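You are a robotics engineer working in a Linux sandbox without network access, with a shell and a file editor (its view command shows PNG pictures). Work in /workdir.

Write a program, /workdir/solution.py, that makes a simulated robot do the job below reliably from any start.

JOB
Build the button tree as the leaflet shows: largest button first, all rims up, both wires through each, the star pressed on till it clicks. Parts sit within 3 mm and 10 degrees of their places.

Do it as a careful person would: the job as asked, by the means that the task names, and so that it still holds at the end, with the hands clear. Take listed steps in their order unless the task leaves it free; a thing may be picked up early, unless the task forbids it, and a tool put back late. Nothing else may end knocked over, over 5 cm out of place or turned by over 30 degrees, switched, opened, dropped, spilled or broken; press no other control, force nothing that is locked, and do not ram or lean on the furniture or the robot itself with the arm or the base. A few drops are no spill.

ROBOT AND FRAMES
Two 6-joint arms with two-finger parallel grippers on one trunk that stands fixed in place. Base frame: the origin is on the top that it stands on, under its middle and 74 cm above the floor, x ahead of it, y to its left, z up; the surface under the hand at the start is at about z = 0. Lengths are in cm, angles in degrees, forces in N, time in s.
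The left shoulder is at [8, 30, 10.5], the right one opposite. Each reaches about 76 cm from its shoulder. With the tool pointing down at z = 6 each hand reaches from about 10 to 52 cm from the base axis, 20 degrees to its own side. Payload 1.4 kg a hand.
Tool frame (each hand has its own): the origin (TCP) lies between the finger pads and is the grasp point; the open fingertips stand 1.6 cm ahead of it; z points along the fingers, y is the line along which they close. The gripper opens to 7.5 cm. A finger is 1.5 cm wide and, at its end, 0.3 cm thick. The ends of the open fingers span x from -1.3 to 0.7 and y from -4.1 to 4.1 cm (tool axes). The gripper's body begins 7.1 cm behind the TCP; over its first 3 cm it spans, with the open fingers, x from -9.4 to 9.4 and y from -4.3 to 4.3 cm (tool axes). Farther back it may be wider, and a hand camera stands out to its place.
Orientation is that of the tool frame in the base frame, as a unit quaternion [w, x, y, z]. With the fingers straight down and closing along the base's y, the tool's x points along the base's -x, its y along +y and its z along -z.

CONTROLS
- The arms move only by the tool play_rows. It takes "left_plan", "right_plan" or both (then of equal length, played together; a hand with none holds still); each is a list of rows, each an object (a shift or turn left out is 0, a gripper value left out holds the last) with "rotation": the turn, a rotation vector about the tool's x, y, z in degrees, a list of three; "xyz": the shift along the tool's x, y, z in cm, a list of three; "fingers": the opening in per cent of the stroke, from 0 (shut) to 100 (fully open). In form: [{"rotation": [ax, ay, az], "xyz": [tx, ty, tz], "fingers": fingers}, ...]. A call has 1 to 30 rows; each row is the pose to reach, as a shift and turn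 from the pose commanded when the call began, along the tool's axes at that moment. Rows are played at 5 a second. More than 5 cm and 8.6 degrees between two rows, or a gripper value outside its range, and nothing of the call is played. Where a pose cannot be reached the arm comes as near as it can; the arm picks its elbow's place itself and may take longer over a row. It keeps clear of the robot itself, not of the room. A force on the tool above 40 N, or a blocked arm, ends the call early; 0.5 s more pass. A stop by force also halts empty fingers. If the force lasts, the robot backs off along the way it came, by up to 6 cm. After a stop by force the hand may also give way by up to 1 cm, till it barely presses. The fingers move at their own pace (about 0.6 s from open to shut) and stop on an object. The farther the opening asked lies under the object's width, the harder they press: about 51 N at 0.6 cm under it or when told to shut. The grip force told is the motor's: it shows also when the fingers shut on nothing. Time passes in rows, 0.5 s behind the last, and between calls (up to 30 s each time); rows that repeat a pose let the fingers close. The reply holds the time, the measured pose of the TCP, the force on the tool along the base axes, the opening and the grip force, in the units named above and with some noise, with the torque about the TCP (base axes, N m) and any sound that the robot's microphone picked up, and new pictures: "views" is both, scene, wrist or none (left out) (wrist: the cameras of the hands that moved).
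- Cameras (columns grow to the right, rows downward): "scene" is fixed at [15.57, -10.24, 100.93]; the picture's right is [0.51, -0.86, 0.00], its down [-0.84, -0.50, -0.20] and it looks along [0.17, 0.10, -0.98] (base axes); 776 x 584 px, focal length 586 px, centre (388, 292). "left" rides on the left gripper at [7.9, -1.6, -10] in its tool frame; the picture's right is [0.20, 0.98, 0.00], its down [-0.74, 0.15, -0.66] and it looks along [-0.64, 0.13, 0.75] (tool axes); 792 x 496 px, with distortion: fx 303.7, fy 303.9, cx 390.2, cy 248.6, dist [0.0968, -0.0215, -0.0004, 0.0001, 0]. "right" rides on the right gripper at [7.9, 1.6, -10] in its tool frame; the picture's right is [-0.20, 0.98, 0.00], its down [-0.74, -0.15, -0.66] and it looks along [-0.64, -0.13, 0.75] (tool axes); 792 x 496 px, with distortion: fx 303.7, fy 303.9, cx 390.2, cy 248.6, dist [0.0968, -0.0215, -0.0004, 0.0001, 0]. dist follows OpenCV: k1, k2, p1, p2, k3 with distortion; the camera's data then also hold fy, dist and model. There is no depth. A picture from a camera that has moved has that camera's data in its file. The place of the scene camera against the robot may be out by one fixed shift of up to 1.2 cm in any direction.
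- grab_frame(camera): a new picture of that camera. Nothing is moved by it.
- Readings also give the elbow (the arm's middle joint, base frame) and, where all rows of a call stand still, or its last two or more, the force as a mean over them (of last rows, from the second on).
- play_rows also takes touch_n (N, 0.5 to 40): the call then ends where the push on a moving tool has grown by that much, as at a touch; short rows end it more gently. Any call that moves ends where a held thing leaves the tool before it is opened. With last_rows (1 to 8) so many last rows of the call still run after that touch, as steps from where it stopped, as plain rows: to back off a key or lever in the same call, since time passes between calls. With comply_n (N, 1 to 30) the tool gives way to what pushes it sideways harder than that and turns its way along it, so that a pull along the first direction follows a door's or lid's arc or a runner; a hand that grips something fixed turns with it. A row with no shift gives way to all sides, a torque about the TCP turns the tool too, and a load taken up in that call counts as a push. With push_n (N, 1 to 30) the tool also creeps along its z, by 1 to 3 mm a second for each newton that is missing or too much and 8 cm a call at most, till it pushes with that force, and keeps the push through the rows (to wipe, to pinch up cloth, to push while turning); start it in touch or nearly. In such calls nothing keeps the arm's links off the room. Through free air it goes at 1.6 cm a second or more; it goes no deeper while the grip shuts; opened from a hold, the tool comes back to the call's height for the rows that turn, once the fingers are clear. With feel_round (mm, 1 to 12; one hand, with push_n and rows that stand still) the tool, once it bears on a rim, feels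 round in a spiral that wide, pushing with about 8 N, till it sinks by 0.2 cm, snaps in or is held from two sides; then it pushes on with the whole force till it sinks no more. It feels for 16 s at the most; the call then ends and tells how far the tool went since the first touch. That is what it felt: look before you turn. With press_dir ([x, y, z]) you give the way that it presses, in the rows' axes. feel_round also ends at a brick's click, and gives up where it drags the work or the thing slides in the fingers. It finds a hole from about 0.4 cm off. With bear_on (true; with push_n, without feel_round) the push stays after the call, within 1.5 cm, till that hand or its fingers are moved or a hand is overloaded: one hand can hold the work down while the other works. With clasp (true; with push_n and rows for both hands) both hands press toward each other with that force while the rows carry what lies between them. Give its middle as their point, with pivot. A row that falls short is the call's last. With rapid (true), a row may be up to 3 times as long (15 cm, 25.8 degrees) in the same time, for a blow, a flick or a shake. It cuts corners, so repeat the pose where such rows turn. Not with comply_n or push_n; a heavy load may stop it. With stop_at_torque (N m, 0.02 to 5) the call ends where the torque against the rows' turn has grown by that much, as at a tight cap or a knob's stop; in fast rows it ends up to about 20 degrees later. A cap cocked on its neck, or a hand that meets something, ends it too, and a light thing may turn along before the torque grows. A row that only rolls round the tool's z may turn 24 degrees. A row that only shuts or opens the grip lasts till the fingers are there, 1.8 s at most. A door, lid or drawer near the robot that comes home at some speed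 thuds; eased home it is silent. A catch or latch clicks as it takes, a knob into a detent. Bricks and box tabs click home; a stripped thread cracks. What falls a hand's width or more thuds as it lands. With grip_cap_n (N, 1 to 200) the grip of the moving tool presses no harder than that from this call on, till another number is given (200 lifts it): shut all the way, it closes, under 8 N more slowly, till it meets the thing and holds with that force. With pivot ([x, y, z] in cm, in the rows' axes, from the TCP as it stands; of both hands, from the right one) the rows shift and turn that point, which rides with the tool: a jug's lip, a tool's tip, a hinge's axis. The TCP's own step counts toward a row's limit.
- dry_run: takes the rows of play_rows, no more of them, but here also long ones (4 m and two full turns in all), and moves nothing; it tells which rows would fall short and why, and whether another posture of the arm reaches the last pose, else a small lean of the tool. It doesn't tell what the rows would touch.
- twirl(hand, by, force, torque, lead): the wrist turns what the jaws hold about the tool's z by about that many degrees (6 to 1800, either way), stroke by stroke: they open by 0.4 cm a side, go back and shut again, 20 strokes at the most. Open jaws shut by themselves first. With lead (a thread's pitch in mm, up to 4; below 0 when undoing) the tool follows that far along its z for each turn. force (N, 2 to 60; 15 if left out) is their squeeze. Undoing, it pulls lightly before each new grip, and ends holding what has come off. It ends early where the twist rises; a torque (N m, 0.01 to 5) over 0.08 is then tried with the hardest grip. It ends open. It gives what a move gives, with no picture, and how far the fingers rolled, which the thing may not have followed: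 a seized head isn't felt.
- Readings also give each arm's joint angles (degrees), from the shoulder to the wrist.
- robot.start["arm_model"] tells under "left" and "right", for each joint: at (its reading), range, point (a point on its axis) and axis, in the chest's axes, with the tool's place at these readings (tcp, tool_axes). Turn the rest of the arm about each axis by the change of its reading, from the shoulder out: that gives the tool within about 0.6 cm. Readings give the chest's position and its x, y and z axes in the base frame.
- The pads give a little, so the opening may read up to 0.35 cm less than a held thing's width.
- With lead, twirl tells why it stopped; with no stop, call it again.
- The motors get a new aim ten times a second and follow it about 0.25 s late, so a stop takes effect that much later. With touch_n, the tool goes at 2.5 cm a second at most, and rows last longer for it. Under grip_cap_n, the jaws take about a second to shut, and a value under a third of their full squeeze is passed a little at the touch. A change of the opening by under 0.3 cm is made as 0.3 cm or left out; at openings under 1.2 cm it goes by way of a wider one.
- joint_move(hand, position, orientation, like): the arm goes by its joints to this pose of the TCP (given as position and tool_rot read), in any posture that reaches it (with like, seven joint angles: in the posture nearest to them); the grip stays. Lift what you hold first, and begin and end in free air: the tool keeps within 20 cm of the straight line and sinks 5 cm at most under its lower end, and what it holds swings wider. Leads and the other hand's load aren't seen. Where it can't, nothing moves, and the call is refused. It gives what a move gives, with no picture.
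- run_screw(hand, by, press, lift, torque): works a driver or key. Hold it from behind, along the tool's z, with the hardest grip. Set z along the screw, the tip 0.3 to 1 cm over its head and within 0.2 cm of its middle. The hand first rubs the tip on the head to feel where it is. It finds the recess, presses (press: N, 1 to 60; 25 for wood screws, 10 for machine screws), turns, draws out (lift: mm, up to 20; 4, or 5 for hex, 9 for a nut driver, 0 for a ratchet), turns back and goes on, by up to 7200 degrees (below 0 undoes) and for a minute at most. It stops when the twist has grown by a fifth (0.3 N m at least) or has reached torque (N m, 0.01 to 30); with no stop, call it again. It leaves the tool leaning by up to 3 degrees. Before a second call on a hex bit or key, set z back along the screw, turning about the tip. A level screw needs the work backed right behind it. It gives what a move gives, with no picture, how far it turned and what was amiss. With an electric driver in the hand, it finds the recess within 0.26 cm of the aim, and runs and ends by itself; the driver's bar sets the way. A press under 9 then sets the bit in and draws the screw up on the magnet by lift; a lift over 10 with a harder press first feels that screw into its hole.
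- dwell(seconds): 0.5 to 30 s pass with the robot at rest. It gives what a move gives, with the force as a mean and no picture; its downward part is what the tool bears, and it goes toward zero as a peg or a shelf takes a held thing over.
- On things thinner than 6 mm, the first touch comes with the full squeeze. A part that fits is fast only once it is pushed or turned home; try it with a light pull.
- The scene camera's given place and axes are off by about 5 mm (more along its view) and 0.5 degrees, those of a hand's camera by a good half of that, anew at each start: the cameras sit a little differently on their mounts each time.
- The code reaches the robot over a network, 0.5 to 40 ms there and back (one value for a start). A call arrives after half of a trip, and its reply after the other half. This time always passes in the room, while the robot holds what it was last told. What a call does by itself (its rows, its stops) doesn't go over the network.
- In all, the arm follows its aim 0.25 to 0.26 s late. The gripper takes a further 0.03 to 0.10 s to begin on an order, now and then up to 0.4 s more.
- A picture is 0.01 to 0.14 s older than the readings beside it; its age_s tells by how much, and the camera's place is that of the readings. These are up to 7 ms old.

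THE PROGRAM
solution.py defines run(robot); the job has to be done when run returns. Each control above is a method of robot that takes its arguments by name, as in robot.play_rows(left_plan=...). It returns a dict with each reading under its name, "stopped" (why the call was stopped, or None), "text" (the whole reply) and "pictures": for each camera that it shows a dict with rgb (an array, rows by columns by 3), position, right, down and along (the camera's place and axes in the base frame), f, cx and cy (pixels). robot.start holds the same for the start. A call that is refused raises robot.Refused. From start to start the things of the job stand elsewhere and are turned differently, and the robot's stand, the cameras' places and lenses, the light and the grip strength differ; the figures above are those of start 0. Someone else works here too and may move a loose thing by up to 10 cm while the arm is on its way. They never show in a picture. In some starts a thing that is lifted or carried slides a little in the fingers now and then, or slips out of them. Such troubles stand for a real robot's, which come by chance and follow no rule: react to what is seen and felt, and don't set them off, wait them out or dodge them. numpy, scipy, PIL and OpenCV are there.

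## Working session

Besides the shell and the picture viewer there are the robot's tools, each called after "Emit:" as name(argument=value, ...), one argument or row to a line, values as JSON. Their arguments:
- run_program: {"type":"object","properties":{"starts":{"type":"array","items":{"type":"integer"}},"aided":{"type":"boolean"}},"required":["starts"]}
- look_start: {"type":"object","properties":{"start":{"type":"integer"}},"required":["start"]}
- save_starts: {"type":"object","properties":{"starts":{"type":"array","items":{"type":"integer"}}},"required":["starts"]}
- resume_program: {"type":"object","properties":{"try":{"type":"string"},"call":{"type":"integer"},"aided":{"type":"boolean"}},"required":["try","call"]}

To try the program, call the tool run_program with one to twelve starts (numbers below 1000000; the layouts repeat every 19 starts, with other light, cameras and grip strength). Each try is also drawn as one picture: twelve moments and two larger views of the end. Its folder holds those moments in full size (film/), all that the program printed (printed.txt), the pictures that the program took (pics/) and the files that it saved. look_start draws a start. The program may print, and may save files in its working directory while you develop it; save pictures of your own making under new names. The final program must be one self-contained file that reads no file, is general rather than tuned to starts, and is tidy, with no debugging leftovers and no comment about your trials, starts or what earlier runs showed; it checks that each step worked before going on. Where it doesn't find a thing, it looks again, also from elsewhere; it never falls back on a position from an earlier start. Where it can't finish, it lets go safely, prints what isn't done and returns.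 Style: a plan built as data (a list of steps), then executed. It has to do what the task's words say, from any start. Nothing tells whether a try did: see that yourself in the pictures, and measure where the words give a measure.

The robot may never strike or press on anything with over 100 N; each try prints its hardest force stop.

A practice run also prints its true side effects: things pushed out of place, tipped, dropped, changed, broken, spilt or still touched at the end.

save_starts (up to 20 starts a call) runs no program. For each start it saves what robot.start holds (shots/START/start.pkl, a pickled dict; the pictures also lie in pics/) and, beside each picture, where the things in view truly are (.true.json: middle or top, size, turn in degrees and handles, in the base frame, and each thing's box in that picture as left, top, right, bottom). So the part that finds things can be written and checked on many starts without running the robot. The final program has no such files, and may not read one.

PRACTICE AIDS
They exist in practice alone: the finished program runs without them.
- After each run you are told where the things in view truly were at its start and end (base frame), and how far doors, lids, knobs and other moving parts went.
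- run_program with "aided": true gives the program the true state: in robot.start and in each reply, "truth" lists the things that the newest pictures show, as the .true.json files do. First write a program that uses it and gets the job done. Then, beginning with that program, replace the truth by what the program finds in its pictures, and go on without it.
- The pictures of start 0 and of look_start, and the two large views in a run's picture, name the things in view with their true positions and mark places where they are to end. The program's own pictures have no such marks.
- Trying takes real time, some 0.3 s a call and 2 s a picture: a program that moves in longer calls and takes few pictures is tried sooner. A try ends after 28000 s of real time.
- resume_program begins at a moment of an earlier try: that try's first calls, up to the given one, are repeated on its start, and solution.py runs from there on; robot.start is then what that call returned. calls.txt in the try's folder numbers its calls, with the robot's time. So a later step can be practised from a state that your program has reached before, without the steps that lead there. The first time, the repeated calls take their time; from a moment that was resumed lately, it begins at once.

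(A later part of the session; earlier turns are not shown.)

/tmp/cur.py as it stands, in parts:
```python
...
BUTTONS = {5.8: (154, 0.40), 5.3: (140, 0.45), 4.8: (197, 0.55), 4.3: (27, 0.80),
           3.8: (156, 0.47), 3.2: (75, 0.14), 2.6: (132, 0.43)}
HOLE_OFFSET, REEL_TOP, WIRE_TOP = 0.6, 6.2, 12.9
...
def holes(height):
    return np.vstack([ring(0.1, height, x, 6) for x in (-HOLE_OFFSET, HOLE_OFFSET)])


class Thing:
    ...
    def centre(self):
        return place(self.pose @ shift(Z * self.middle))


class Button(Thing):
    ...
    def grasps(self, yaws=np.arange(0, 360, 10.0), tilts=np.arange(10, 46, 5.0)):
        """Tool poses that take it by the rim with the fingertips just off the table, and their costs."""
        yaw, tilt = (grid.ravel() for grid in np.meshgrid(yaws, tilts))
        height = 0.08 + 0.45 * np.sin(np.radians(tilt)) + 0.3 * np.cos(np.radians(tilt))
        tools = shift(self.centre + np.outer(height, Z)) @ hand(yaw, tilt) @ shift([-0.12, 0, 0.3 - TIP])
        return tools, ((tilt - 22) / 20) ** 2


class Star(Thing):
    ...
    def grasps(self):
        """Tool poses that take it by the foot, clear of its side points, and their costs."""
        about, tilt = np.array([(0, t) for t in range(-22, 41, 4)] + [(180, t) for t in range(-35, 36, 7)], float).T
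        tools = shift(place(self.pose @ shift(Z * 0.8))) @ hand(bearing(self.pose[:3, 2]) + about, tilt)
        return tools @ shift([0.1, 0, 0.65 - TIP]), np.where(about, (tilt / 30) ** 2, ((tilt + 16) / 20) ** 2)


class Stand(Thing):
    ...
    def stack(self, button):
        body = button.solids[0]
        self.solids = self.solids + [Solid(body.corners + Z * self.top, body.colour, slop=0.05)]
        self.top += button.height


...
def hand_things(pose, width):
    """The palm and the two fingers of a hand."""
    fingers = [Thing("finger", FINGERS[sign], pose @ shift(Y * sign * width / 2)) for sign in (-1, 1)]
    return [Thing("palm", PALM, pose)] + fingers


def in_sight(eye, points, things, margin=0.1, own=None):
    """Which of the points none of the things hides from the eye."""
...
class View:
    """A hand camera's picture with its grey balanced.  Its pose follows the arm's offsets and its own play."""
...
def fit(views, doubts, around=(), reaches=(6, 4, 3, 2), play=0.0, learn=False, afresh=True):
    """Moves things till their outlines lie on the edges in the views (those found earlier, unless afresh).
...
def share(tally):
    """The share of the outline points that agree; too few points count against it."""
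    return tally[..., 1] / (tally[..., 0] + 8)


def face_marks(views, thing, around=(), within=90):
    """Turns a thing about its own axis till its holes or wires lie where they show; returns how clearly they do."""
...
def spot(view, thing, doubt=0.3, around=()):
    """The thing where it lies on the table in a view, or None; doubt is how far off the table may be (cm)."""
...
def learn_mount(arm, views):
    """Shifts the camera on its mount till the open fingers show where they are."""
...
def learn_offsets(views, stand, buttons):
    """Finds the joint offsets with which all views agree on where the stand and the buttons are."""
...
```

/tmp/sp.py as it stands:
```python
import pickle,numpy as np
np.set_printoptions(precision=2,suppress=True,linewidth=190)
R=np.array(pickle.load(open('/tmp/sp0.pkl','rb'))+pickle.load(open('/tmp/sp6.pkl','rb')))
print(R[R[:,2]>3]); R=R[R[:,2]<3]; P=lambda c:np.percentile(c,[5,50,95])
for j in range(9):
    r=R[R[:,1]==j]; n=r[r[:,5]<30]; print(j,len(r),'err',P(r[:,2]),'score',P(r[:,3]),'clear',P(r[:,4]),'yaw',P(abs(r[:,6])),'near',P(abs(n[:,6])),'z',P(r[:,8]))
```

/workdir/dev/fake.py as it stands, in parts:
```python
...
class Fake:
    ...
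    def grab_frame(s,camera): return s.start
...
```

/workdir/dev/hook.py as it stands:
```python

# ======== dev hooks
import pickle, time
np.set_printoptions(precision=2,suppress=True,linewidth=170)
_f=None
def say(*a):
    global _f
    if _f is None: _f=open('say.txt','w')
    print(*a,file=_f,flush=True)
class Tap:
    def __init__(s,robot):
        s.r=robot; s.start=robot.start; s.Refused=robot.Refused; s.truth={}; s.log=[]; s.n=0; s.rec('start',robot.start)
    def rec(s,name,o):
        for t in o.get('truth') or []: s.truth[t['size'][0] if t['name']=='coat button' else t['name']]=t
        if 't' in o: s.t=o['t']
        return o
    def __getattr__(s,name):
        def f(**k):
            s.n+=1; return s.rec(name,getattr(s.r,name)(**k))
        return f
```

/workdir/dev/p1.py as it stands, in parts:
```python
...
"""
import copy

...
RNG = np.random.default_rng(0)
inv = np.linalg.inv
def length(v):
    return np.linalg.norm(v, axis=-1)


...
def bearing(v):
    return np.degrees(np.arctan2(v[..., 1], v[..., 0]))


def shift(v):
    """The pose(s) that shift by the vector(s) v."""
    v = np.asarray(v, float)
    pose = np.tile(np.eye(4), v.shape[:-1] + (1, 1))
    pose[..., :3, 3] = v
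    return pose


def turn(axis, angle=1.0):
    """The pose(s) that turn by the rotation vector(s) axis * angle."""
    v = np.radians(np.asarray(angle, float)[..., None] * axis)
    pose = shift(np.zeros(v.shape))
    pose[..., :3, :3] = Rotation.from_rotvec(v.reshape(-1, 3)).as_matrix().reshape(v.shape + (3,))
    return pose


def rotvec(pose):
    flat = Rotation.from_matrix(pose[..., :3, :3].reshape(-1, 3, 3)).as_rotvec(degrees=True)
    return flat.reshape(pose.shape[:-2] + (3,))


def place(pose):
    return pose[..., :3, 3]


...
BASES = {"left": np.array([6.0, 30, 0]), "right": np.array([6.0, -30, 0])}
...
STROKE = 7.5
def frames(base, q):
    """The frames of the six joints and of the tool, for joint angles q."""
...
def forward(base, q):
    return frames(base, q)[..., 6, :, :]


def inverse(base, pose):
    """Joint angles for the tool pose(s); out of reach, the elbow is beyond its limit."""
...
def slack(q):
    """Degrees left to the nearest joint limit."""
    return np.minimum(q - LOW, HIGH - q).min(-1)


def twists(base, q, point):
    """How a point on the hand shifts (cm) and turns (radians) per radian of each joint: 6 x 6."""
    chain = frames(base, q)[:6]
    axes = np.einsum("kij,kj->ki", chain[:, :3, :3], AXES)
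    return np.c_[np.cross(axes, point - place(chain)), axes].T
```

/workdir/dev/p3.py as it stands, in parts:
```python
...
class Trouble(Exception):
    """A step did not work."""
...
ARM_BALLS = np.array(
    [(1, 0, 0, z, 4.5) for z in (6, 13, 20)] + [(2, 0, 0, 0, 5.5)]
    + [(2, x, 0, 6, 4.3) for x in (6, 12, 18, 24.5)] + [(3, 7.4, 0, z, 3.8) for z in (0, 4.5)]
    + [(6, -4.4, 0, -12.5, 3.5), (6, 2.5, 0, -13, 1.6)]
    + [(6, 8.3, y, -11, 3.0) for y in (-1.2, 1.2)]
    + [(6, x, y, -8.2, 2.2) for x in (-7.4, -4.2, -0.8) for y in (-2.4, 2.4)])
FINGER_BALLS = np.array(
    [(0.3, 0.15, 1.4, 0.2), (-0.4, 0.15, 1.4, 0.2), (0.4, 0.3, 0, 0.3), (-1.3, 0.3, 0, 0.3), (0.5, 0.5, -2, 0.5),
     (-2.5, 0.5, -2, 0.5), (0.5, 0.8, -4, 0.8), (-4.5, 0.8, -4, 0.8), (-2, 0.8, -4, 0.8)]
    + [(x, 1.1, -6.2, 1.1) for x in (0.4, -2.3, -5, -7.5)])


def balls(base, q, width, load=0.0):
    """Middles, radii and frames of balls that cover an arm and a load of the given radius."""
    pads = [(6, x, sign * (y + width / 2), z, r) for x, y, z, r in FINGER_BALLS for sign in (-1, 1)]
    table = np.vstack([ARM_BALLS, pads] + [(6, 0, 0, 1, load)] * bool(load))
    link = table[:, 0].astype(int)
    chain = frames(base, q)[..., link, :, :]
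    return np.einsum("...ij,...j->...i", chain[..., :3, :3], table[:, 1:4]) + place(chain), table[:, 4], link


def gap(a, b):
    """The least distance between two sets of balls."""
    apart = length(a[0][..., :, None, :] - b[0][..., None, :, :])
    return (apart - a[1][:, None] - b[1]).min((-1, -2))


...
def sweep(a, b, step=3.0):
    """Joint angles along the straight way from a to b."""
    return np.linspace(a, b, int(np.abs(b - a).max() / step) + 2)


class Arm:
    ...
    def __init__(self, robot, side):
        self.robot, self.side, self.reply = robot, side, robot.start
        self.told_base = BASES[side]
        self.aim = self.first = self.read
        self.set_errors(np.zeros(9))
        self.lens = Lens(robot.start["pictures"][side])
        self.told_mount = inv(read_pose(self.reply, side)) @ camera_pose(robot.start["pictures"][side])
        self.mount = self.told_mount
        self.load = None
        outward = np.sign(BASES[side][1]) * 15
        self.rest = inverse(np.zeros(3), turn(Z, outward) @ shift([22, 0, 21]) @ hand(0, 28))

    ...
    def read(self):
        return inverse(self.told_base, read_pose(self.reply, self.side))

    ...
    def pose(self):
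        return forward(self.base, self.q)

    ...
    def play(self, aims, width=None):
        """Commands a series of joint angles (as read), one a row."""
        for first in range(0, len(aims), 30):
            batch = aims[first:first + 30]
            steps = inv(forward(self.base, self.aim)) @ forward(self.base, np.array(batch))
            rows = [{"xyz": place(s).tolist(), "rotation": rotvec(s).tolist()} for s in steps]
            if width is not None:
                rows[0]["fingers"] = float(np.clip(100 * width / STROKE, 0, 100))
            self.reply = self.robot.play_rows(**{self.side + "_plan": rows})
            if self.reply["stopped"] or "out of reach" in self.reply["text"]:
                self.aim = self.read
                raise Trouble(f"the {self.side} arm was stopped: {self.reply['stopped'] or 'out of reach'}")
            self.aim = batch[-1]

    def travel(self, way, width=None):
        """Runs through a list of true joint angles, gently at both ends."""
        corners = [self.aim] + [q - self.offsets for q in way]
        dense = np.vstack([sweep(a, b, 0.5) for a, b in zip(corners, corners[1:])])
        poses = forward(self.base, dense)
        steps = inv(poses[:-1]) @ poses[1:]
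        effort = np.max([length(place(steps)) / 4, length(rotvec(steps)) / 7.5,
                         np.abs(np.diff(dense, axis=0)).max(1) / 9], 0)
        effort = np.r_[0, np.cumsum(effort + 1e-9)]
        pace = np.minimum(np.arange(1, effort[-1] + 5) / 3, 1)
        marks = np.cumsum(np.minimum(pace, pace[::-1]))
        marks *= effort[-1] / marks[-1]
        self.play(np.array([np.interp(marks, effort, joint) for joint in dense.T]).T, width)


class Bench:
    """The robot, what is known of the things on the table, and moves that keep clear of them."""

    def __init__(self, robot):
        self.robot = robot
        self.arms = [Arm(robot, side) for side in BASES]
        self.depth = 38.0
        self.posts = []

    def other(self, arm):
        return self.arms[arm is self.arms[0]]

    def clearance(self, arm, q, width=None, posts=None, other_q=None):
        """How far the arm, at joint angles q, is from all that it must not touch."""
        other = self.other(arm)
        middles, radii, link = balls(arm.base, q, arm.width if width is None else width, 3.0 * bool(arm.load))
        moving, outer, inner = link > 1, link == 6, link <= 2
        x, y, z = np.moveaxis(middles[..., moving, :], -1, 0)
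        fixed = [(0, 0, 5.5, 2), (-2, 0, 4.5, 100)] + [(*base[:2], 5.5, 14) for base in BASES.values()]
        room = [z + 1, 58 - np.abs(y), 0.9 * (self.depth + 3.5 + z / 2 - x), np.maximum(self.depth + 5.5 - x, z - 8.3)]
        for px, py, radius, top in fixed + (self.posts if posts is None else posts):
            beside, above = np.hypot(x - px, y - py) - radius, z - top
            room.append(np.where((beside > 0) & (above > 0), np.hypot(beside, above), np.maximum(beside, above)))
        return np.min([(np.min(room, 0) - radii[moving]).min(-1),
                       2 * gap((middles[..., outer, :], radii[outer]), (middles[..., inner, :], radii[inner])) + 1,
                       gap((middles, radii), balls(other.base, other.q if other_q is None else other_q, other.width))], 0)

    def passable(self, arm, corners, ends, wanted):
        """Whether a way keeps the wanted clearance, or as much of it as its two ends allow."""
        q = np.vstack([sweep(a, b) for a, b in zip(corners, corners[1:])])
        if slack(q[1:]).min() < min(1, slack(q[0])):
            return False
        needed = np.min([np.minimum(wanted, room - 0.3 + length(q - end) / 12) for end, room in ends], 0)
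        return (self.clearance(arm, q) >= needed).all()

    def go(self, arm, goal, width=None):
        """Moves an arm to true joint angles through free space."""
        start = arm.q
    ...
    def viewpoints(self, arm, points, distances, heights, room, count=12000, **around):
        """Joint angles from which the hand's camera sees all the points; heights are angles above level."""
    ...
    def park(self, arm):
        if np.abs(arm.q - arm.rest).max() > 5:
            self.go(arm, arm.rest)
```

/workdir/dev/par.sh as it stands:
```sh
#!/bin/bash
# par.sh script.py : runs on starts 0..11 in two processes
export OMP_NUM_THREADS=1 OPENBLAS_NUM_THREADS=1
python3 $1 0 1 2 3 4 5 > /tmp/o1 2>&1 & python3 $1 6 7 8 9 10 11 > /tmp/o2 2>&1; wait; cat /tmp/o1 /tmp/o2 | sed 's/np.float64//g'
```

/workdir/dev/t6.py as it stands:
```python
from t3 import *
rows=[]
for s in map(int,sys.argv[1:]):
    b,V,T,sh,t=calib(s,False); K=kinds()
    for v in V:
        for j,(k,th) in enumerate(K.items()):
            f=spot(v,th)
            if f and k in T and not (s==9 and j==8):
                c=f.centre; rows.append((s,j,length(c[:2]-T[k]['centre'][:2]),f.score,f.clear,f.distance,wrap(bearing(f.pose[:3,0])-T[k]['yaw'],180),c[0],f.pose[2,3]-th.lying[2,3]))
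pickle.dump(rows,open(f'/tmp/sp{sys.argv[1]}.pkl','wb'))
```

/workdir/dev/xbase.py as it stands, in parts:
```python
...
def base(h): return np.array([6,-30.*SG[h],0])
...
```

View /tmp/m.png

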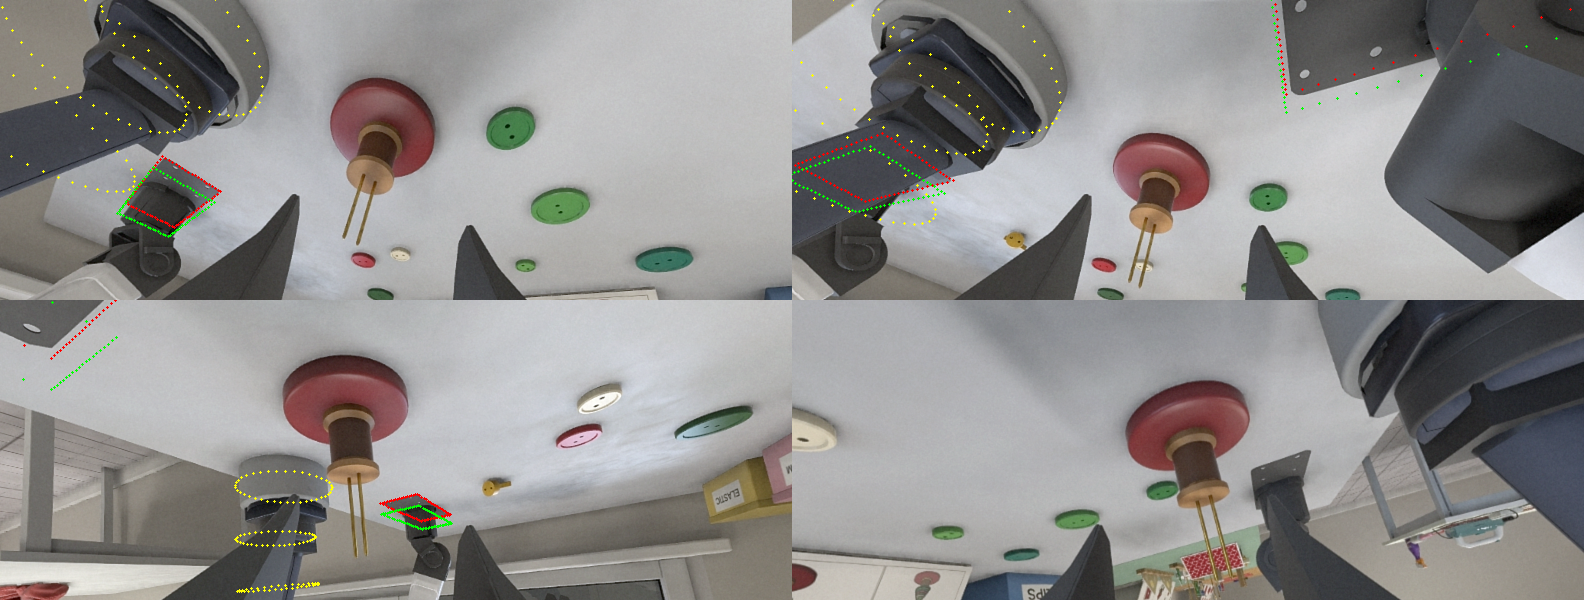

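```bash
cd /workdir/dev && python3 - <<'E'
s=open('p3.py').read()
def rep(a,b):
    global s
    assert a in s,a
    s=s.replace(a,b)
a=s.index("FINGER_BALLS = "); b=s.index("def gap(")
s=s[:a]+'''FINGER_BALLS = np.array(
    [(0.35, 0.15, 1.4, 0.22), (-0.45, 0.15, 1.4, 0.22), (0.35, 0.25, 0, 0.3), (-1.5, 0.25, 0, 0.3), (0.4, 0.5, -2, 0.5),
     (-3.1, 0.5, -2, 0.5), (0.4, 0.8, -4, 0.8), (-5, 0.8, -4, 0.8), (-2.3, 0.8, -4, 0.8)]
    + [(x, 1.1, -6.2, 1.1) for x in (0.4, -2.3, -5, -7.5)])
# Upright cylinders, as (x, y, radius, top): the trunk and the feet of the arms.
FIXED_POSTS = [(0, 0, 5.3, 8), (-2, 0, 4.5, 100)] + [(*base[:2], 5.5, 14) for base in BASES.values()]
JOINT_STIFFNESS = np.array([8000, 8000, 8000, 1050, 1050, 1050])  # N cm per radian


def balls(base, q, width, load=0.0, daring=0.0):
    """Middles, radii and frames of balls that cover an arm and its load; the fingers may come nearer by daring."""
    pads = [(6, x, sign * (y + width / 2), z, r - daring) for x, y, z, r in FINGER_BALLS for sign in (-1, 1)]
    table = np.vstack([ARM_BALLS, pads] + [(6, 0, 0, 1, load)] * bool(load))
    link = table[:, 0].astype(int)
    chain = frames(base, q)[..., link, :, :]
    return np.einsum("...ij,...j->...i", chain[..., :3, :3], table[:, 1:4]) + place(chain), table[:, 4], link


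'''+s[b:]
rep("        self.load = None\n","        self.load, self.hold = None, None  # the part in the fingers and its pose in the tool's axes\n        self.heard = []\n")
rep("""            if self.reply["stopped"] or""","""            self.heard.append(str(self.reply.get("heard", "")))
            if self.reply["stopped"] or""")
rep("""joint in dense.T]).T, width)
""",'''joint in dense.T]).T, width)

    def move(self, step, spin=np.zeros(3), about=None, speed=4.0, trim=(1, 1, 1), within=0.04):
        """Shifts the tool on a straight line and turns it about a point, from where it truly is."""
        start, q = self.pose, self.q
        about = place(start) if about is None else about
        count = int(max(length(step) * 5 / speed, length(spin) / 3)) + 1
        shares = np.arange(1, count + 1) / count
        way = inverse(self.base, shift(about + np.outer(shares, step)) @ turn(spin, shares) @ shift(-about) @ start)
        if slack(way).min() < min(0, slack(q)):
            raise Trouble(f"the {self.side} arm is at the end of its reach")
        self.play(self.aim + way - q)
        self.settle(inv(start) @ shift(about), about + step, trim, within)

    def settle(self, point, goal, trim, within):
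        """Brings a point of the hand to its goal with the three big joints, which stick least."""
        for _ in range(4):
            at = place(self.pose @ point)
            miss = (goal - at) * trim
            if length(miss) < within:
                break
            levers = twists(self.base, self.q, at)[:3, :3]
            change = np.linalg.solve(levers.T @ levers + 2 * np.eye(3), levers.T @ np.clip(miss, -0.6, 0.6))
            self.play([self.aim + np.r_[np.degrees(change), 0, 0, 0]])

    def move_to(self, goal, **how):
        self.move(place(goal) - place(self.pose), rotvec(goal @ inv(self.pose)), **how)

    def push(self, force, point):
        """Adds to the force with which a point of the hand presses, by aiming each joint past its place."""
        bend = np.degrees(force @ twists(self.base, self.q, point)[:3] / JOINT_STIFFNESS)
        self.play(sweep(self.aim, self.aim + bend, 1.0)[1:])

    def grip(self, width):
        self.play([self.aim], width)

    def look(self):
        return View(self.robot.grab_frame(camera=self.side)["pictures"][self.side], self)

    def things(self):
        return hand_things(self.pose, self.width)
''')
a=s.index("        self.posts = []"); b=s.index("    def passable")
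s=s[:a]+'''        self.stand = Stand()
        self.loose = [Button(*kind) for kind in BUTTONS.items()] + [Star()]

    def other(self, arm):
        return self.arms[arm is self.arms[0]]

    def posts(self, without=()):
        """Upright cylinders round the things on the table; till the stand is found, it may be anywhere."""
        if self.stand.pose is None:
            return [(0, 0, 200, WIRE_TOP)]
        lying = [part for part in self.loose if part.pose is not None and part not in without
                 and all(arm.load is not part for arm in self.arms)]
        posts = [(*part.centre[:2], part.radius, part.top) for part in lying] + [(*self.stand.centre[:2], 5, 1.5)]
        if self.stand not in without:
            posts += [(*self.stand.centre[:2], 3.5, WIRE_TOP), (*self.stand.centre[:2], 2, self.stand.top)]
        return posts

    def clearance(self, arm, q, width=None, other_q=None, without=(), daring=0.0):
        """How far the arm, at joint angles q, is from all that it must not touch."""
        other, load = self.other(arm), 3.0 * bool(arm.load and not daring)
        middles, radii, link = balls(arm.base, q, arm.width if width is None else width, load, daring)
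        moving, outer, inner = link > 1, link == 6, link <= 2
        x, y, z = np.moveaxis(middles[..., moving, :], -1, 0)
        # The leaflet leans back, and the boxes stand, a little behind the farthest thing of the job.
        room = [z + 0.8, 58 - np.abs(y), 0.9 * (self.depth + 3.5 + z / 2 - x), np.maximum(self.depth + 5.5 - x, z - 8.3)]
        for px, py, radius, top in FIXED_POSTS + self.posts(without):
            beside, above = np.hypot(x - px, y - py) - radius, z - top
            room.append(np.where((beside > 0) & (above > 0), np.hypot(beside, above), np.maximum(beside, above)))
        others = [balls(other.base, q, other.width) for q in ([other.q] if other_q is None else other_q)]
        return np.min([(np.min(room, 0) - radii[moving]).min(-1),
                       2 * gap((middles[..., outer, :], radii[outer]), (middles[..., inner, :], radii[inner])) + 1]
                      + [gap((middles, radii), theirs) for theirs in others], 0)

'''+s[b:]
rep("        if np.abs(arm.q - arm.rest).max() > 5:\n            self.go(arm, arm.rest)","        if np.abs(arm.q - arm.rest).max() > 5:\n            self.go(arm, arm.rest)")
open('p3.py','w').write(s)
E
cat > p4.py <<'E'


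# ------------------------------------------------------- looking for things

# Places on the table that the hands' cameras look at, for the left arm; the right arm's are mirrored.
SURVEY = [(28, 0), (20, 18), (40, 22), (22, -4), (42, 0), (32, 6)]
SEARCH = [(10, 8), (30, 0), (47, 5), (30, 20), (47, 28), (14, 20), (32, 40), (15, 45), (0, 16)]


class Lookout(Bench):
    """Keeps track of where the things are."""

    def __init__(self, robot):
        super().__init__(robot)
        self.stand_views = []

    def view_of(self, arm, spot, earlier=(), height=0.0):
        """A picture of a place on the table, from a posture unlike the earlier ones, or None."""
        self.park(self.other(arm))
        points = np.r_[spot[:2], 0] + np.array([[7, 0, 0], [-7, 0, 0], [0, 7, 0], [0, -7, 0], [0, 0, height]])
        options = self.viewpoints(arm, points, (24, 40), (30, 70), 4.5)
        if not len(options):
            return None
        earlier = [view.q for view in earlier if view.arm is arm]
        merit = length(options[:, None] - earlier).min(1) if earlier else -length(options - arm.q)
        self.go(arm, options[merit.argmax()], STROKE)
        return arm.look()

    def notice(self, view):
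        """Takes over the places of the things in a view, unless they are known from a nearer one."""
        self.notice_stand(view)
        for part in self.loose:
            twin = None if any(arm.load is part for arm in self.arms) else spot(view, part)
            if twin is None or (part.pose is not None and twin.distance > max(part.distance, 22)):
                continue
            rivals = [other for other in self.loose if other is not part and other.pose is not None
                      and length(other.centre - twin.centre) < 2]
            if twin.distance > 28 and abs(twin.pose[2, 3] - part.lying[2, 3]) > 0.4:
                continue
            if all(twin.distance < max(rival.distance, 22) for rival in rivals):
                for rival in rivals:
                    rival.pose = None
                part.pose, part.distance = twin.pose, twin.distance
                if twin.distance < 35:
                    self.depth = max(self.depth, part.centre[0])

    def notice_stand(self, view):
        twin = spot(view, self.stand)
        if twin:
            if self.stand.pose is None or length(twin.centre - self.stand.centre) > 1.5:
                self.stand.pose, self.stand_views = shift(twin.centre * [1, 1, 0]), []
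            if len(self.stand_views) < 12:
                self.stand_views.append(view)
            self.depth = max(self.depth, twin.centre[0])

    def survey(self):
        """Looks over the table with both hands, learns the arms' errors and finds the things."""
        views = []
        for _ in range(2):
            for arm in self.arms:
                for x, y in SURVEY:
                    views += filter(None, [self.view_of(arm, (x, y * np.sign(arm.base[1])), views)])
                learn_mount(arm, [view for view in views if view.arm is arm])
            shared, tally = learn_offsets(views, self.stand, self.loose[:-1])
            agreeing = (share(tally) > 0.45).sum(1)
            if all(sum(n > 1 for n, view in zip(agreeing, views) if view.arm is arm) >= 4 for arm in self.arms):
                break
        else:
            raise Trouble("the cameras' views do not agree")
        self.depth = max([self.depth] + [thing.centre[0] for thing in shared])
        for view in views:
            self.notice(view)

    def search(self, found, near=None):
        """Looks about, first round a likely place, till found() holds."""
        spots = [(arm, np.array([x, y * np.sign(arm.base[1]), 0])) for arm in self.arms for x, y in SEARCH]
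        if near is not None:
            nearest = min(self.arms, key=lambda arm: abs(length(near - arm.base) - 32))
            spots = [(nearest, near)] + sorted(spots, key=lambda spot: length(spot[1] - near))
        views = []
        for arm, middle in spots * 2:
            if found():
                return True
            views += filter(None, [None if arm.load else self.view_of(arm, middle, views)])
            for view in views[-1:]:
                self.notice(view)
        return found()

    def pin_stand(self):
        """Finds the stand and the line of its wires, which takes views from several sides."""
        stand = self.stand
        if not self.search(lambda: stand.pose is not None):
            raise Trouble("the stand is not to be seen")
        for arm in [arm for arm in self.arms for _ in range(2) if not arm.load] * 3:
            if len(self.stand_views) < 4:
                view = self.view_of(arm, stand.centre, self.stand_views, WIRE_TOP)
                if view:
                    self.notice_stand(view)
        views = self.stand_views
        if len(views) < 2:
            stand.pose = None
            raise Trouble("the stand is not where it was")
        fit(views, {stand: [1, 1, 0, 0, 0, 0]}, reaches=(8, 5, 3), play=0.2)
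        face_marks(views, stand)
        fit(views, {stand: [1, 1, 0, 0, 0, 3]}, reaches=(3, 2), play=0.1)


# ---------------------------------------------------------------- planning

Route = namedtuple("Route", "cost arm tool goal")  # take a part with this tool pose and bring it to the goal pose
HOVER = 4.5


def opening(part):
    return min(part.across + 1.8, STROKE)


def raised(pose, *heights):
    """The pose(s) at several heights, along a new last axis."""
    return shift(np.outer(heights, Z)) @ pose[..., None, :, :]


class Planner(Lookout):
    """Chooses the hand and the grasp."""

    def effort(self, arm, part, tools, wanted, without):
        """The cost of each column of tool poses; infinite if it is out of reach, too tight or not wanted."""
        q = inverse(arm.base, tools)
        spare = slack(q).min(1)
        cost = np.full(len(q), np.inf)
        wanted = wanted & (spare > 2.5)
        if wanted.any():
            room = self.clearance(arm, q[wanted], opening(part), [self.other(arm).rest], without, 1.0).min(1)
            cost[wanted] = np.where(room > 1.25, (7 / spare[wanted]) ** 2 + (1.2 / np.maximum(room - 0.8, 0.1)) ** 2, np.inf)
        return cost

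    def table_effort(self, arm, part, tools, wanted=True):
        return self.effort(arm, part, raised(tools, 0, HOVER), wanted, [part])

    def tree_effort(self, arm, part, tools, wanted=True):
        rise = WIRE_TOP - self.stand.top
        return self.effort(arm, part, raised(tools, 0, rise, rise + part.approach), wanted, [part, self.stand])

    def seats(self):
        return self.stand.pose @ shift(Z * self.stand.top) @ turn(Z, [0, 180])

    def best_route(self, part, pose, goals, goal_effort, near=None):
        """The cheapest way to take a part that lies at pose to one of the goals in one grasp."""
        tools, costs = part.at(pose).grasps()
        routes = []
        for arm in self.arms:
            taking = costs + self.table_effort(arm, part, tools)
            if near:
                taking += 3 * (arm is not near.arm) + np.minimum(length(rotvec(inv(near.tool) @ tools)) / 10, 2)
            for goal in goals:
                total = taking + goal_effort(arm, part, goal @ inv(pose) @ tools, taking < np.inf)
                routes.append(Route(total.min(), arm, tools[total.argmin()], goal))
        return min(routes, key=lambda route: route.cost)

    def free_poses(self, part, count):
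        """Poses on free parts of the table for a part that lies there now, or as it would lie."""
        spots = RNG.uniform([14, -26, 0], [self.depth - 2, 26, 0], (40 * count, 3))
        for x, y, radius, top in FIXED_POSTS + self.posts([part]):
            spots = spots[length(spots[:, :2] - [x, y]) > radius + part.radius + min(2 + top / 2, 7)]
        lying = part.pose if part.pose is not None else part.lying
        lying = shift(-part.at(lying).centre * [1, 1, 0]) @ lying
        return shift(spots[:count]) @ turn(Z, RNG.uniform(0, 360, len(spots[:count]))) @ lying

    def route(self, part, near=None):
        """Straight to the tree if that is easy enough, else by way of a better place on the table."""
        best = self.best_route(part, part.pose, self.seats(), self.tree_effort, near)
        if best.cost > 9:
            total = best.cost
            for k, stop in enumerate(self.free_poses(part, 200)):
                if k > 30 and total < np.inf:
                    break
                second = self.best_route(part, stop, self.seats(), self.tree_effort)
                if second.cost + 5 < total:
                    first = self.best_route(part, part.pose, [stop], self.table_effort, near)
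                    if first.cost + 1.5 * second.cost + 3 < total:
                        best, total = first, first.cost + 1.5 * second.cost + 3
        if best.cost == np.inf:
            raise Trouble(f"no hand can bring the {part.name} to the tree")
        return best

    def watch_post(self, arm, tools):
        """Joint angles from which the other hand sees the wires' ends from the side, past the given tool poses."""
        watcher, tips = self.other(arm), self.stand.centre + Z * WIRE_TOP
        points = tips + np.array([[0, 0, 4], [0, 0, -7], [3, 0, 0], [-3, 0, 0], [0, 3, 0], [0, -3, 0]])
        options = self.viewpoints(watcher, points, (18, 42), (0, 35), 3.5, other_q=inverse(arm.base, tools))
        eyes = place(forward(watcher.base, options) @ watcher.mount) - tips
        apart = np.radians(bearing(eyes) - bearing(place(tools[0] @ arm.mount) - tips))
        cost = length(eyes) / np.maximum(np.abs(np.sin(apart)), 0.1) + 0.7 * np.abs(eyes[:, 2] - 5)
        shown = tips + np.array([[x, y, z] for x, y in ((0.6, 0.6), (-0.6, -0.6)) for z in (0, -0.8)])
        for k in np.argsort(cost)[:200]:
            if in_sight(tips + eyes[k], shown, hand_things(tools[1], arm.load.across), 0.2).all():
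                return options[k]
        raise Trouble(f"the {watcher.side} hand cannot watch the wires")


# ----------------------------------------------------------------- the job

class Builder(Planner):
    def holder(self):
        return next((arm for arm in self.arms if arm.load), None)

    def take(self, part):
        """Picks a part off the table; returns the route chosen for it."""
        route = None
        for _ in range(5):
            if not self.search(lambda: part.pose is not None, route and place(route.tool)):
                raise Trouble(f"the {part.name} is not to be seen")
            route = self.route(part, route)
            arm, hover = route.arm, shift(Z * HOVER) @ route.tool
            off = inv(hover) @ arm.pose
            if part.distance < 22 and length(place(off)) < 1.5 and length(rotvec(off)) < 8:
                break
            self.park(self.other(arm))
            self.go(arm, inverse(arm.base, hover), opening(part))
            part.pose = None
            self.notice(arm.look())
            self.pin_stand()
        else:
            raise Trouble(f"the {part.name} does not stay in sight")
        arm.move_to(shift(Z * 1.8) @ route.tool, within=0.1)
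        before = part.centre
        if share(fit([arm.look()], {part: [0.4, 0.4, 0.3, 0, 0, 0]}, reaches=(10, 6, 4, 2))) < 0.4:
            part.pose = None
            raise Trouble(f"the {part.name} is not between the fingers")
        arm.move(place(route.tool) + part.centre - before - place(arm.pose), speed=2.5, trim=(1, 1, 0.5), within=0.08)
        arm.grip(0)
        arm.load, arm.hold = part, inv(arm.pose) @ part.pose
        arm.move(Z * HOVER, within=1)
        self.feel_load(arm, arm.look(), 90)
        return route

    def feel_load(self, arm, view, within):
        """Checks that the part is still held, and measures how it sits in the fingers."""
        part = arm.load
        if abs(arm.width - part.across + 0.2) > 0.35:
            raise Trouble(f"the {part.name} is not held across its middle")
        part.pose = view.tool @ arm.hold
        if share(fit([view], {part: part.held_doubt}, [self.stand], (12, 8, 5, 3, 2))) < 0.4:
            raise Trouble(f"the {part.name} has shifted in the fingers")
        face_marks([view], part, within=within if part.round else 10)
        arm.hold = inv(view.tool) @ part.pose

    def set_down(self, arm, goal):
        part, tool = arm.load, goal @ inv(arm.hold)
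        self.go(arm, inverse(arm.base, shift(Z * HOVER) @ tool))
        arm.move_to(shift(Z * 1.5) @ tool, within=0.1)
        arm.move(place(tool) - place(arm.pose), speed=2, within=0.1)
        arm.load, part.pose, part.distance = None, goal, 30
        arm.grip(opening(part))
        arm.move(Z * HOVER, within=1)

    def measure(self, arm):
        """The held part's way to the wires' ends as a shift and a turn, from both hands' pictures."""
        part, stand, watcher = arm.load, self.stand, self.other(arm)
        own, side = arm.look(), watcher.look()
        self.feel_load(arm, own, 12)
        hands = arm.things()
        if share(fit([side], {stand: [0.5, 0.5, 0, 0, 0, 0]}, [part, *hands], (10, 6, 4, 2), play=0.2)) < 0.45:
            self.stand_views = []
            raise Trouble("the stand is not where it was")
        fit([own], {stand: np.zeros(6)}, [part], (10, 7, 5, 3, 2), play=0.3)
        part.pose = own.tool @ arm.hold
        doubts = {part: part.held_doubt, stand: [0.3, 0.3, 0, 0, 0, 2]}
        tally = fit([own, side], doubts, hands, (6, 4, 3, 2, 2), play=0.2)
        face_marks([own, side], part, hands, 8)
        arm.hold = inv(own.tool) @ part.pose
        self.debug = own, side, tally
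        if share(tally.sum(0)).min() < 0.45:
            raise Trouble(f"the {part.name} and the wires do not show clearly")
        goal = min(self.seats(), key=lambda seat: length(rotvec(seat @ inv(part.pose))))
        return stand.centre + Z * WIRE_TOP - place(part.pose), rotvec(goal @ inv(part.pose))

    def shift_load(self, arm, step, spin=np.zeros(3), **how):
        arm.move(step, spin, place(arm.pose @ arm.hold), **how)

    def approach(self, arm):
        """Sets the other hand to watch, and brings the held part over the wires."""
        part, watcher = arm.load, self.other(arm)
        tools = self.seats() @ inv(arm.hold)
        efforts = self.tree_effort(arm, part, tools)
        if efforts.min() == np.inf:
            raise Trouble(f"the {part.name} cannot be brought over the wires in this grasp")
        rise = WIRE_TOP - self.stand.top
        column = raised(tools[efforts.argmin()], 0, rise, rise + part.approach)
        self.park(arm)
        self.go(watcher, self.watch_post(arm, column), STROKE)
        self.go(arm, inverse(arm.base, column[2]))
        self.notice_stand(watcher.look())
        if len(self.stand_views) < 2:
            raise Trouble("the stand has been moved")
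        arm.move_to(shift(Z * 2) @ column[1], within=0.1)

    def thread(self, arm):
        """Lowers the part in ever smaller steps, each after a look, till the wires are in its holes."""
        misses, entering = 0, False
        for _ in range(24):
            way, spin = self.measure(arm)
            gap, aside, askew = -way[2], length(way[:2]), length(spin)
            self.trace(arm, way, spin)
            if entering and gap < -0.2 and aside < 0.2:
                return gap
            misses += entering
            if misses > 3:
                break
            if entering or (gap < 0.6 and (askew > 5 or aside > 0.3)):
                shift_by, entering = Z * (1.2 - gap), False
            elif gap < 0.45 and aside < 0.055:
                shift_by, entering = way - Z * 0.4, True
            else:
                shift_by = way + Z * (0.9 if gap > 1.3 or askew > 5 else 0.22 if gap > 0.45 else max(gap - 0.05, 0.15))
            self.shift_load(arm, shift_by, spin * (gap > 0.6 and askew > 1.5), speed=1.5,
                            trim=(1, 1, 0 if entering else 0.5), within=1 if entering else 0.03)
        raise Trouble(f"the {arm.load.name} does not go onto the wires")

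    def lower(self, arm, gap, short):
        """Slides the threaded part straight down till it is short of its seat by so much."""
        start = place(arm.pose @ arm.hold)
        depth = WIRE_TOP + gap - self.stand.top - short
        for down in np.linspace(0, depth, int(depth / 1.2) + 2)[1:]:
            self.shift_load(arm, start - Z * down - place(arm.pose @ arm.hold), speed=2, trim=(1, 1, 0), within=0.06)

    def press(self, arm):
        """Presses the star down, harder and harder, till it clicks."""
        point, aim, sounds = place(arm.pose @ arm.hold), arm.aim, len(arm.heard)
        for _ in range(12):
            arm.push(-2.5 * Z, point)
            arm.settle(arm.hold, point, (1, 1, 0), 0.06)
            self.trace(arm)
            if any("snap" in sound or "click" in sound for sound in arm.heard[sounds:]):
                break
        arm.play(sweep(arm.aim, aim, 1.0))

    def let_go(self, arm):
        """Opens the fingers round a part on the tree and lifts the hand clear."""
        part, arm.load = arm.load, None
        arm.grip(opening(part) + 1.5 * (not part.round))
        arm.move(Z * (WIRE_TOP - self.stand.top + part.approach), within=1)

    def is_seated(self, view, part):
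        seat = self.seats()[0]
        twin, hands = part.at(seat), self.other(view.arm).things()
        tally = fit([view], {twin: [0.05, 0.05, 0.3, 3, 3, 0], self.stand: [0.5, 0.5, 0, 0, 0, 2]}, hands, (8, 5, 3, 2), 0.2)
        self.debug = view, twin, tally
        return share(tally).min() > 0.45 and abs(twin.pose[2, 3] - seat[2, 3]) < 0.2

    def add(self, part):
        """Puts the next part on the tree."""
        for _ in range(4):
            self.pin_stand()
            route = self.take(part)
            if route.goal[2, 3] > REEL_TOP - 1:
                break
            self.set_down(route.arm, route.goal)
        else:
            raise Trouble(f"the {part.name} does not come to lie within reach")
        arm = route.arm
        self.approach(arm)
        self.lower(arm, self.thread(arm), 0.1)
        if not part.round:
            self.press(arm)
        self.trace(arm)
        self.let_go(arm)
        if not self.is_seated(self.other(arm).look(), part):
            raise Trouble(f"the {part.name} is not on its seat")
        self.loose.remove(part)
        if part.round:
            self.stand.stack(part)
        self.stand_views = self.stand_views[:4]

    def trace(self, *a):
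        pass


def run(robot):
    builder = Builder(robot)
    builder.survey()
    for part in list(builder.loose):
        builder.add(part)
    for arm in builder.arms:
        builder.park(arm)
E
sed -i 's/^import copy$/import copy\nfrom collections import namedtuple/' p1.py
```

```text
(no output)
```

```bash
cd /workdir/dev; wc -l p1.py p2.py p3.py p4.py hook.py; cat p1.py
```

```text
  131 p1.py
  434 p2.py
  240 p3.py
  385 p4.py
   20 hook.py
 1210 total
"""Builds the button tree: seven buttons, largest first, then the star.

Each arm first learns its joint offsets by looking at the stand.  A part is
then found in the hand's camera, taken from the table and steered onto the
wires while both hands' cameras watch it from two sides.
Lengths are in cm, angles in degrees, poses are 4 x 4 matrices.
"""
import copy
from collections import namedtuple

import cv2
import numpy as np
from scipy.ndimage import gaussian_filter1d
from scipy.spatial import ConvexHull
from scipy.spatial.transform import Rotation

# ---------------------------------------------------------------- geometry

X, Y, Z = np.eye(3)
RNG = np.random.default_rng(0)
inv = np.linalg.inv


def length(v):
    return np.linalg.norm(v, axis=-1)


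def unit(v):
    return v / np.maximum(length(v), 1e-9)[..., None]


def wrap(angle, period=360):
    return (angle + period / 2) % period - period / 2


def bearing(v):
    return np.degrees(np.arctan2(v[..., 1], v[..., 0]))


def shift(v):
    """The pose(s) that shift by the vector(s) v."""
    v = np.asarray(v, float)
    pose = np.tile(np.eye(4), v.shape[:-1] + (1, 1))
    pose[..., :3, 3] = v
    return pose


def turn(axis, angle=1.0):
    """The pose(s) that turn by the rotation vector(s) axis * angle."""
    v = np.radians(np.asarray(angle, float)[..., None] * axis)
    pose = shift(np.zeros(v.shape))
    pose[..., :3, :3] = Rotation.from_rotvec(v.reshape(-1, 3)).as_matrix().reshape(v.shape + (3,))
    return pose


def rotvec(pose):
    flat = Rotation.from_matrix(pose[..., :3, :3].reshape(-1, 3, 3)).as_rotvec(degrees=True)
    return flat.reshape(pose.shape[:-2] + (3,))


def place(pose):
    return pose[..., :3, 3]


def apply(pose, points):
    return points @ np.swapaxes(pose[..., :3, :3], -1, -2) + place(pose)[..., None, :]


def nudge(pose, step, spin=np.zeros(3)):
    """The pose shifted and turned about its own origin, both along the base axes."""
    return shift(place(pose) + step) @ turn(spin) @ shift(-place(pose)) @ pose


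def hand(yaw, tilt):
    """Tool orientation with the fingers leaning by tilt from straight down toward yaw."""
    return turn(Z, yaw) @ turn(Y, 180 - np.asarray(tilt, float))


# -------------------------------------------------------------- kinematics

BASES = {"left": np.array([6.0, 30, 0]), "right": np.array([6.0, -30, 0])}
AXES = np.array([Z, Y, Y, Y, Z, X])
LINKS = np.array([[2, 0, 10.5], [0, 0, 26.4], [24.5, 0, 6], [7.4, 0, 0], [0, 0, 0], [16.63, 0, -4.4]])
LOW = np.array([-140, -88, -66, -88, -84, -118])
HIGH = np.array([140, 118, 85, 88, 84, 118])
STROKE = 7.5


def frames(base, q):
    """The frames of the six joints and of the tool, for joint angles q."""
    pose, chain = shift(base), []
    for k in range(6):
        pose = pose @ turn(AXES[k], q[..., k])
        chain.append(pose)
        pose = pose @ shift(LINKS[k])
    return np.stack(chain + [pose @ turn(Y, 90)], -3)


def forward(base, q):
    return frames(base, q)[..., 6, :, :]


def inverse(base, pose):
    """Joint angles for the tool pose(s); out of reach, the elbow is beyond its limit."""
    wrist = shift(-base) @ pose @ turn(Y, -90) @ shift(-LINKS[5])
    swing = bearing(place(wrist))
    m = turn(Z, -swing) @ wrist
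    pitch = np.arctan2(-m[..., 2, 0], m[..., 0, 0])
    side_bend = np.arcsin(np.clip(m[..., 1, 0], -1, 1))
    roll = np.arctan2(-m[..., 1, 2], m[..., 1, 1])
    r = m[..., 0, 3] - LINKS[0, 0] - LINKS[3, 0] * np.cos(pitch)
    z = m[..., 2, 3] - LINKS[0, 2] + LINKS[3, 0] * np.sin(pitch)
    upper, fore = length(LINKS[1:3])
    bend = np.arccos(np.clip((r * r + z * z - upper ** 2 - fore ** 2) / (2 * upper * fore), -1, 1))
    shoulder = np.arctan2(r, z) - np.arctan2(fore * np.sin(bend), upper + fore * np.cos(bend))
    elbow = bend - np.arctan2(LINKS[2, 0], LINKS[2, 2])
    rest = np.degrees([shoulder, elbow, pitch - shoulder - elbow, side_bend, roll])
    return np.stack([swing, *rest], -1)


def slack(q):
    """Degrees left to the nearest joint limit."""
    return np.minimum(q - LOW, HIGH - q).min(-1)


def twists(base, q, point):
    """How a point on the hand shifts (cm) and turns (radians) per radian of each joint: 6 x 6."""
    chain = frames(base, q)[:6]
    axes = np.einsum("kij,kj->ki", chain[:, :3, :3], AXES)
    return np.c_[np.cross(axes, point - place(chain)), axes].T
```

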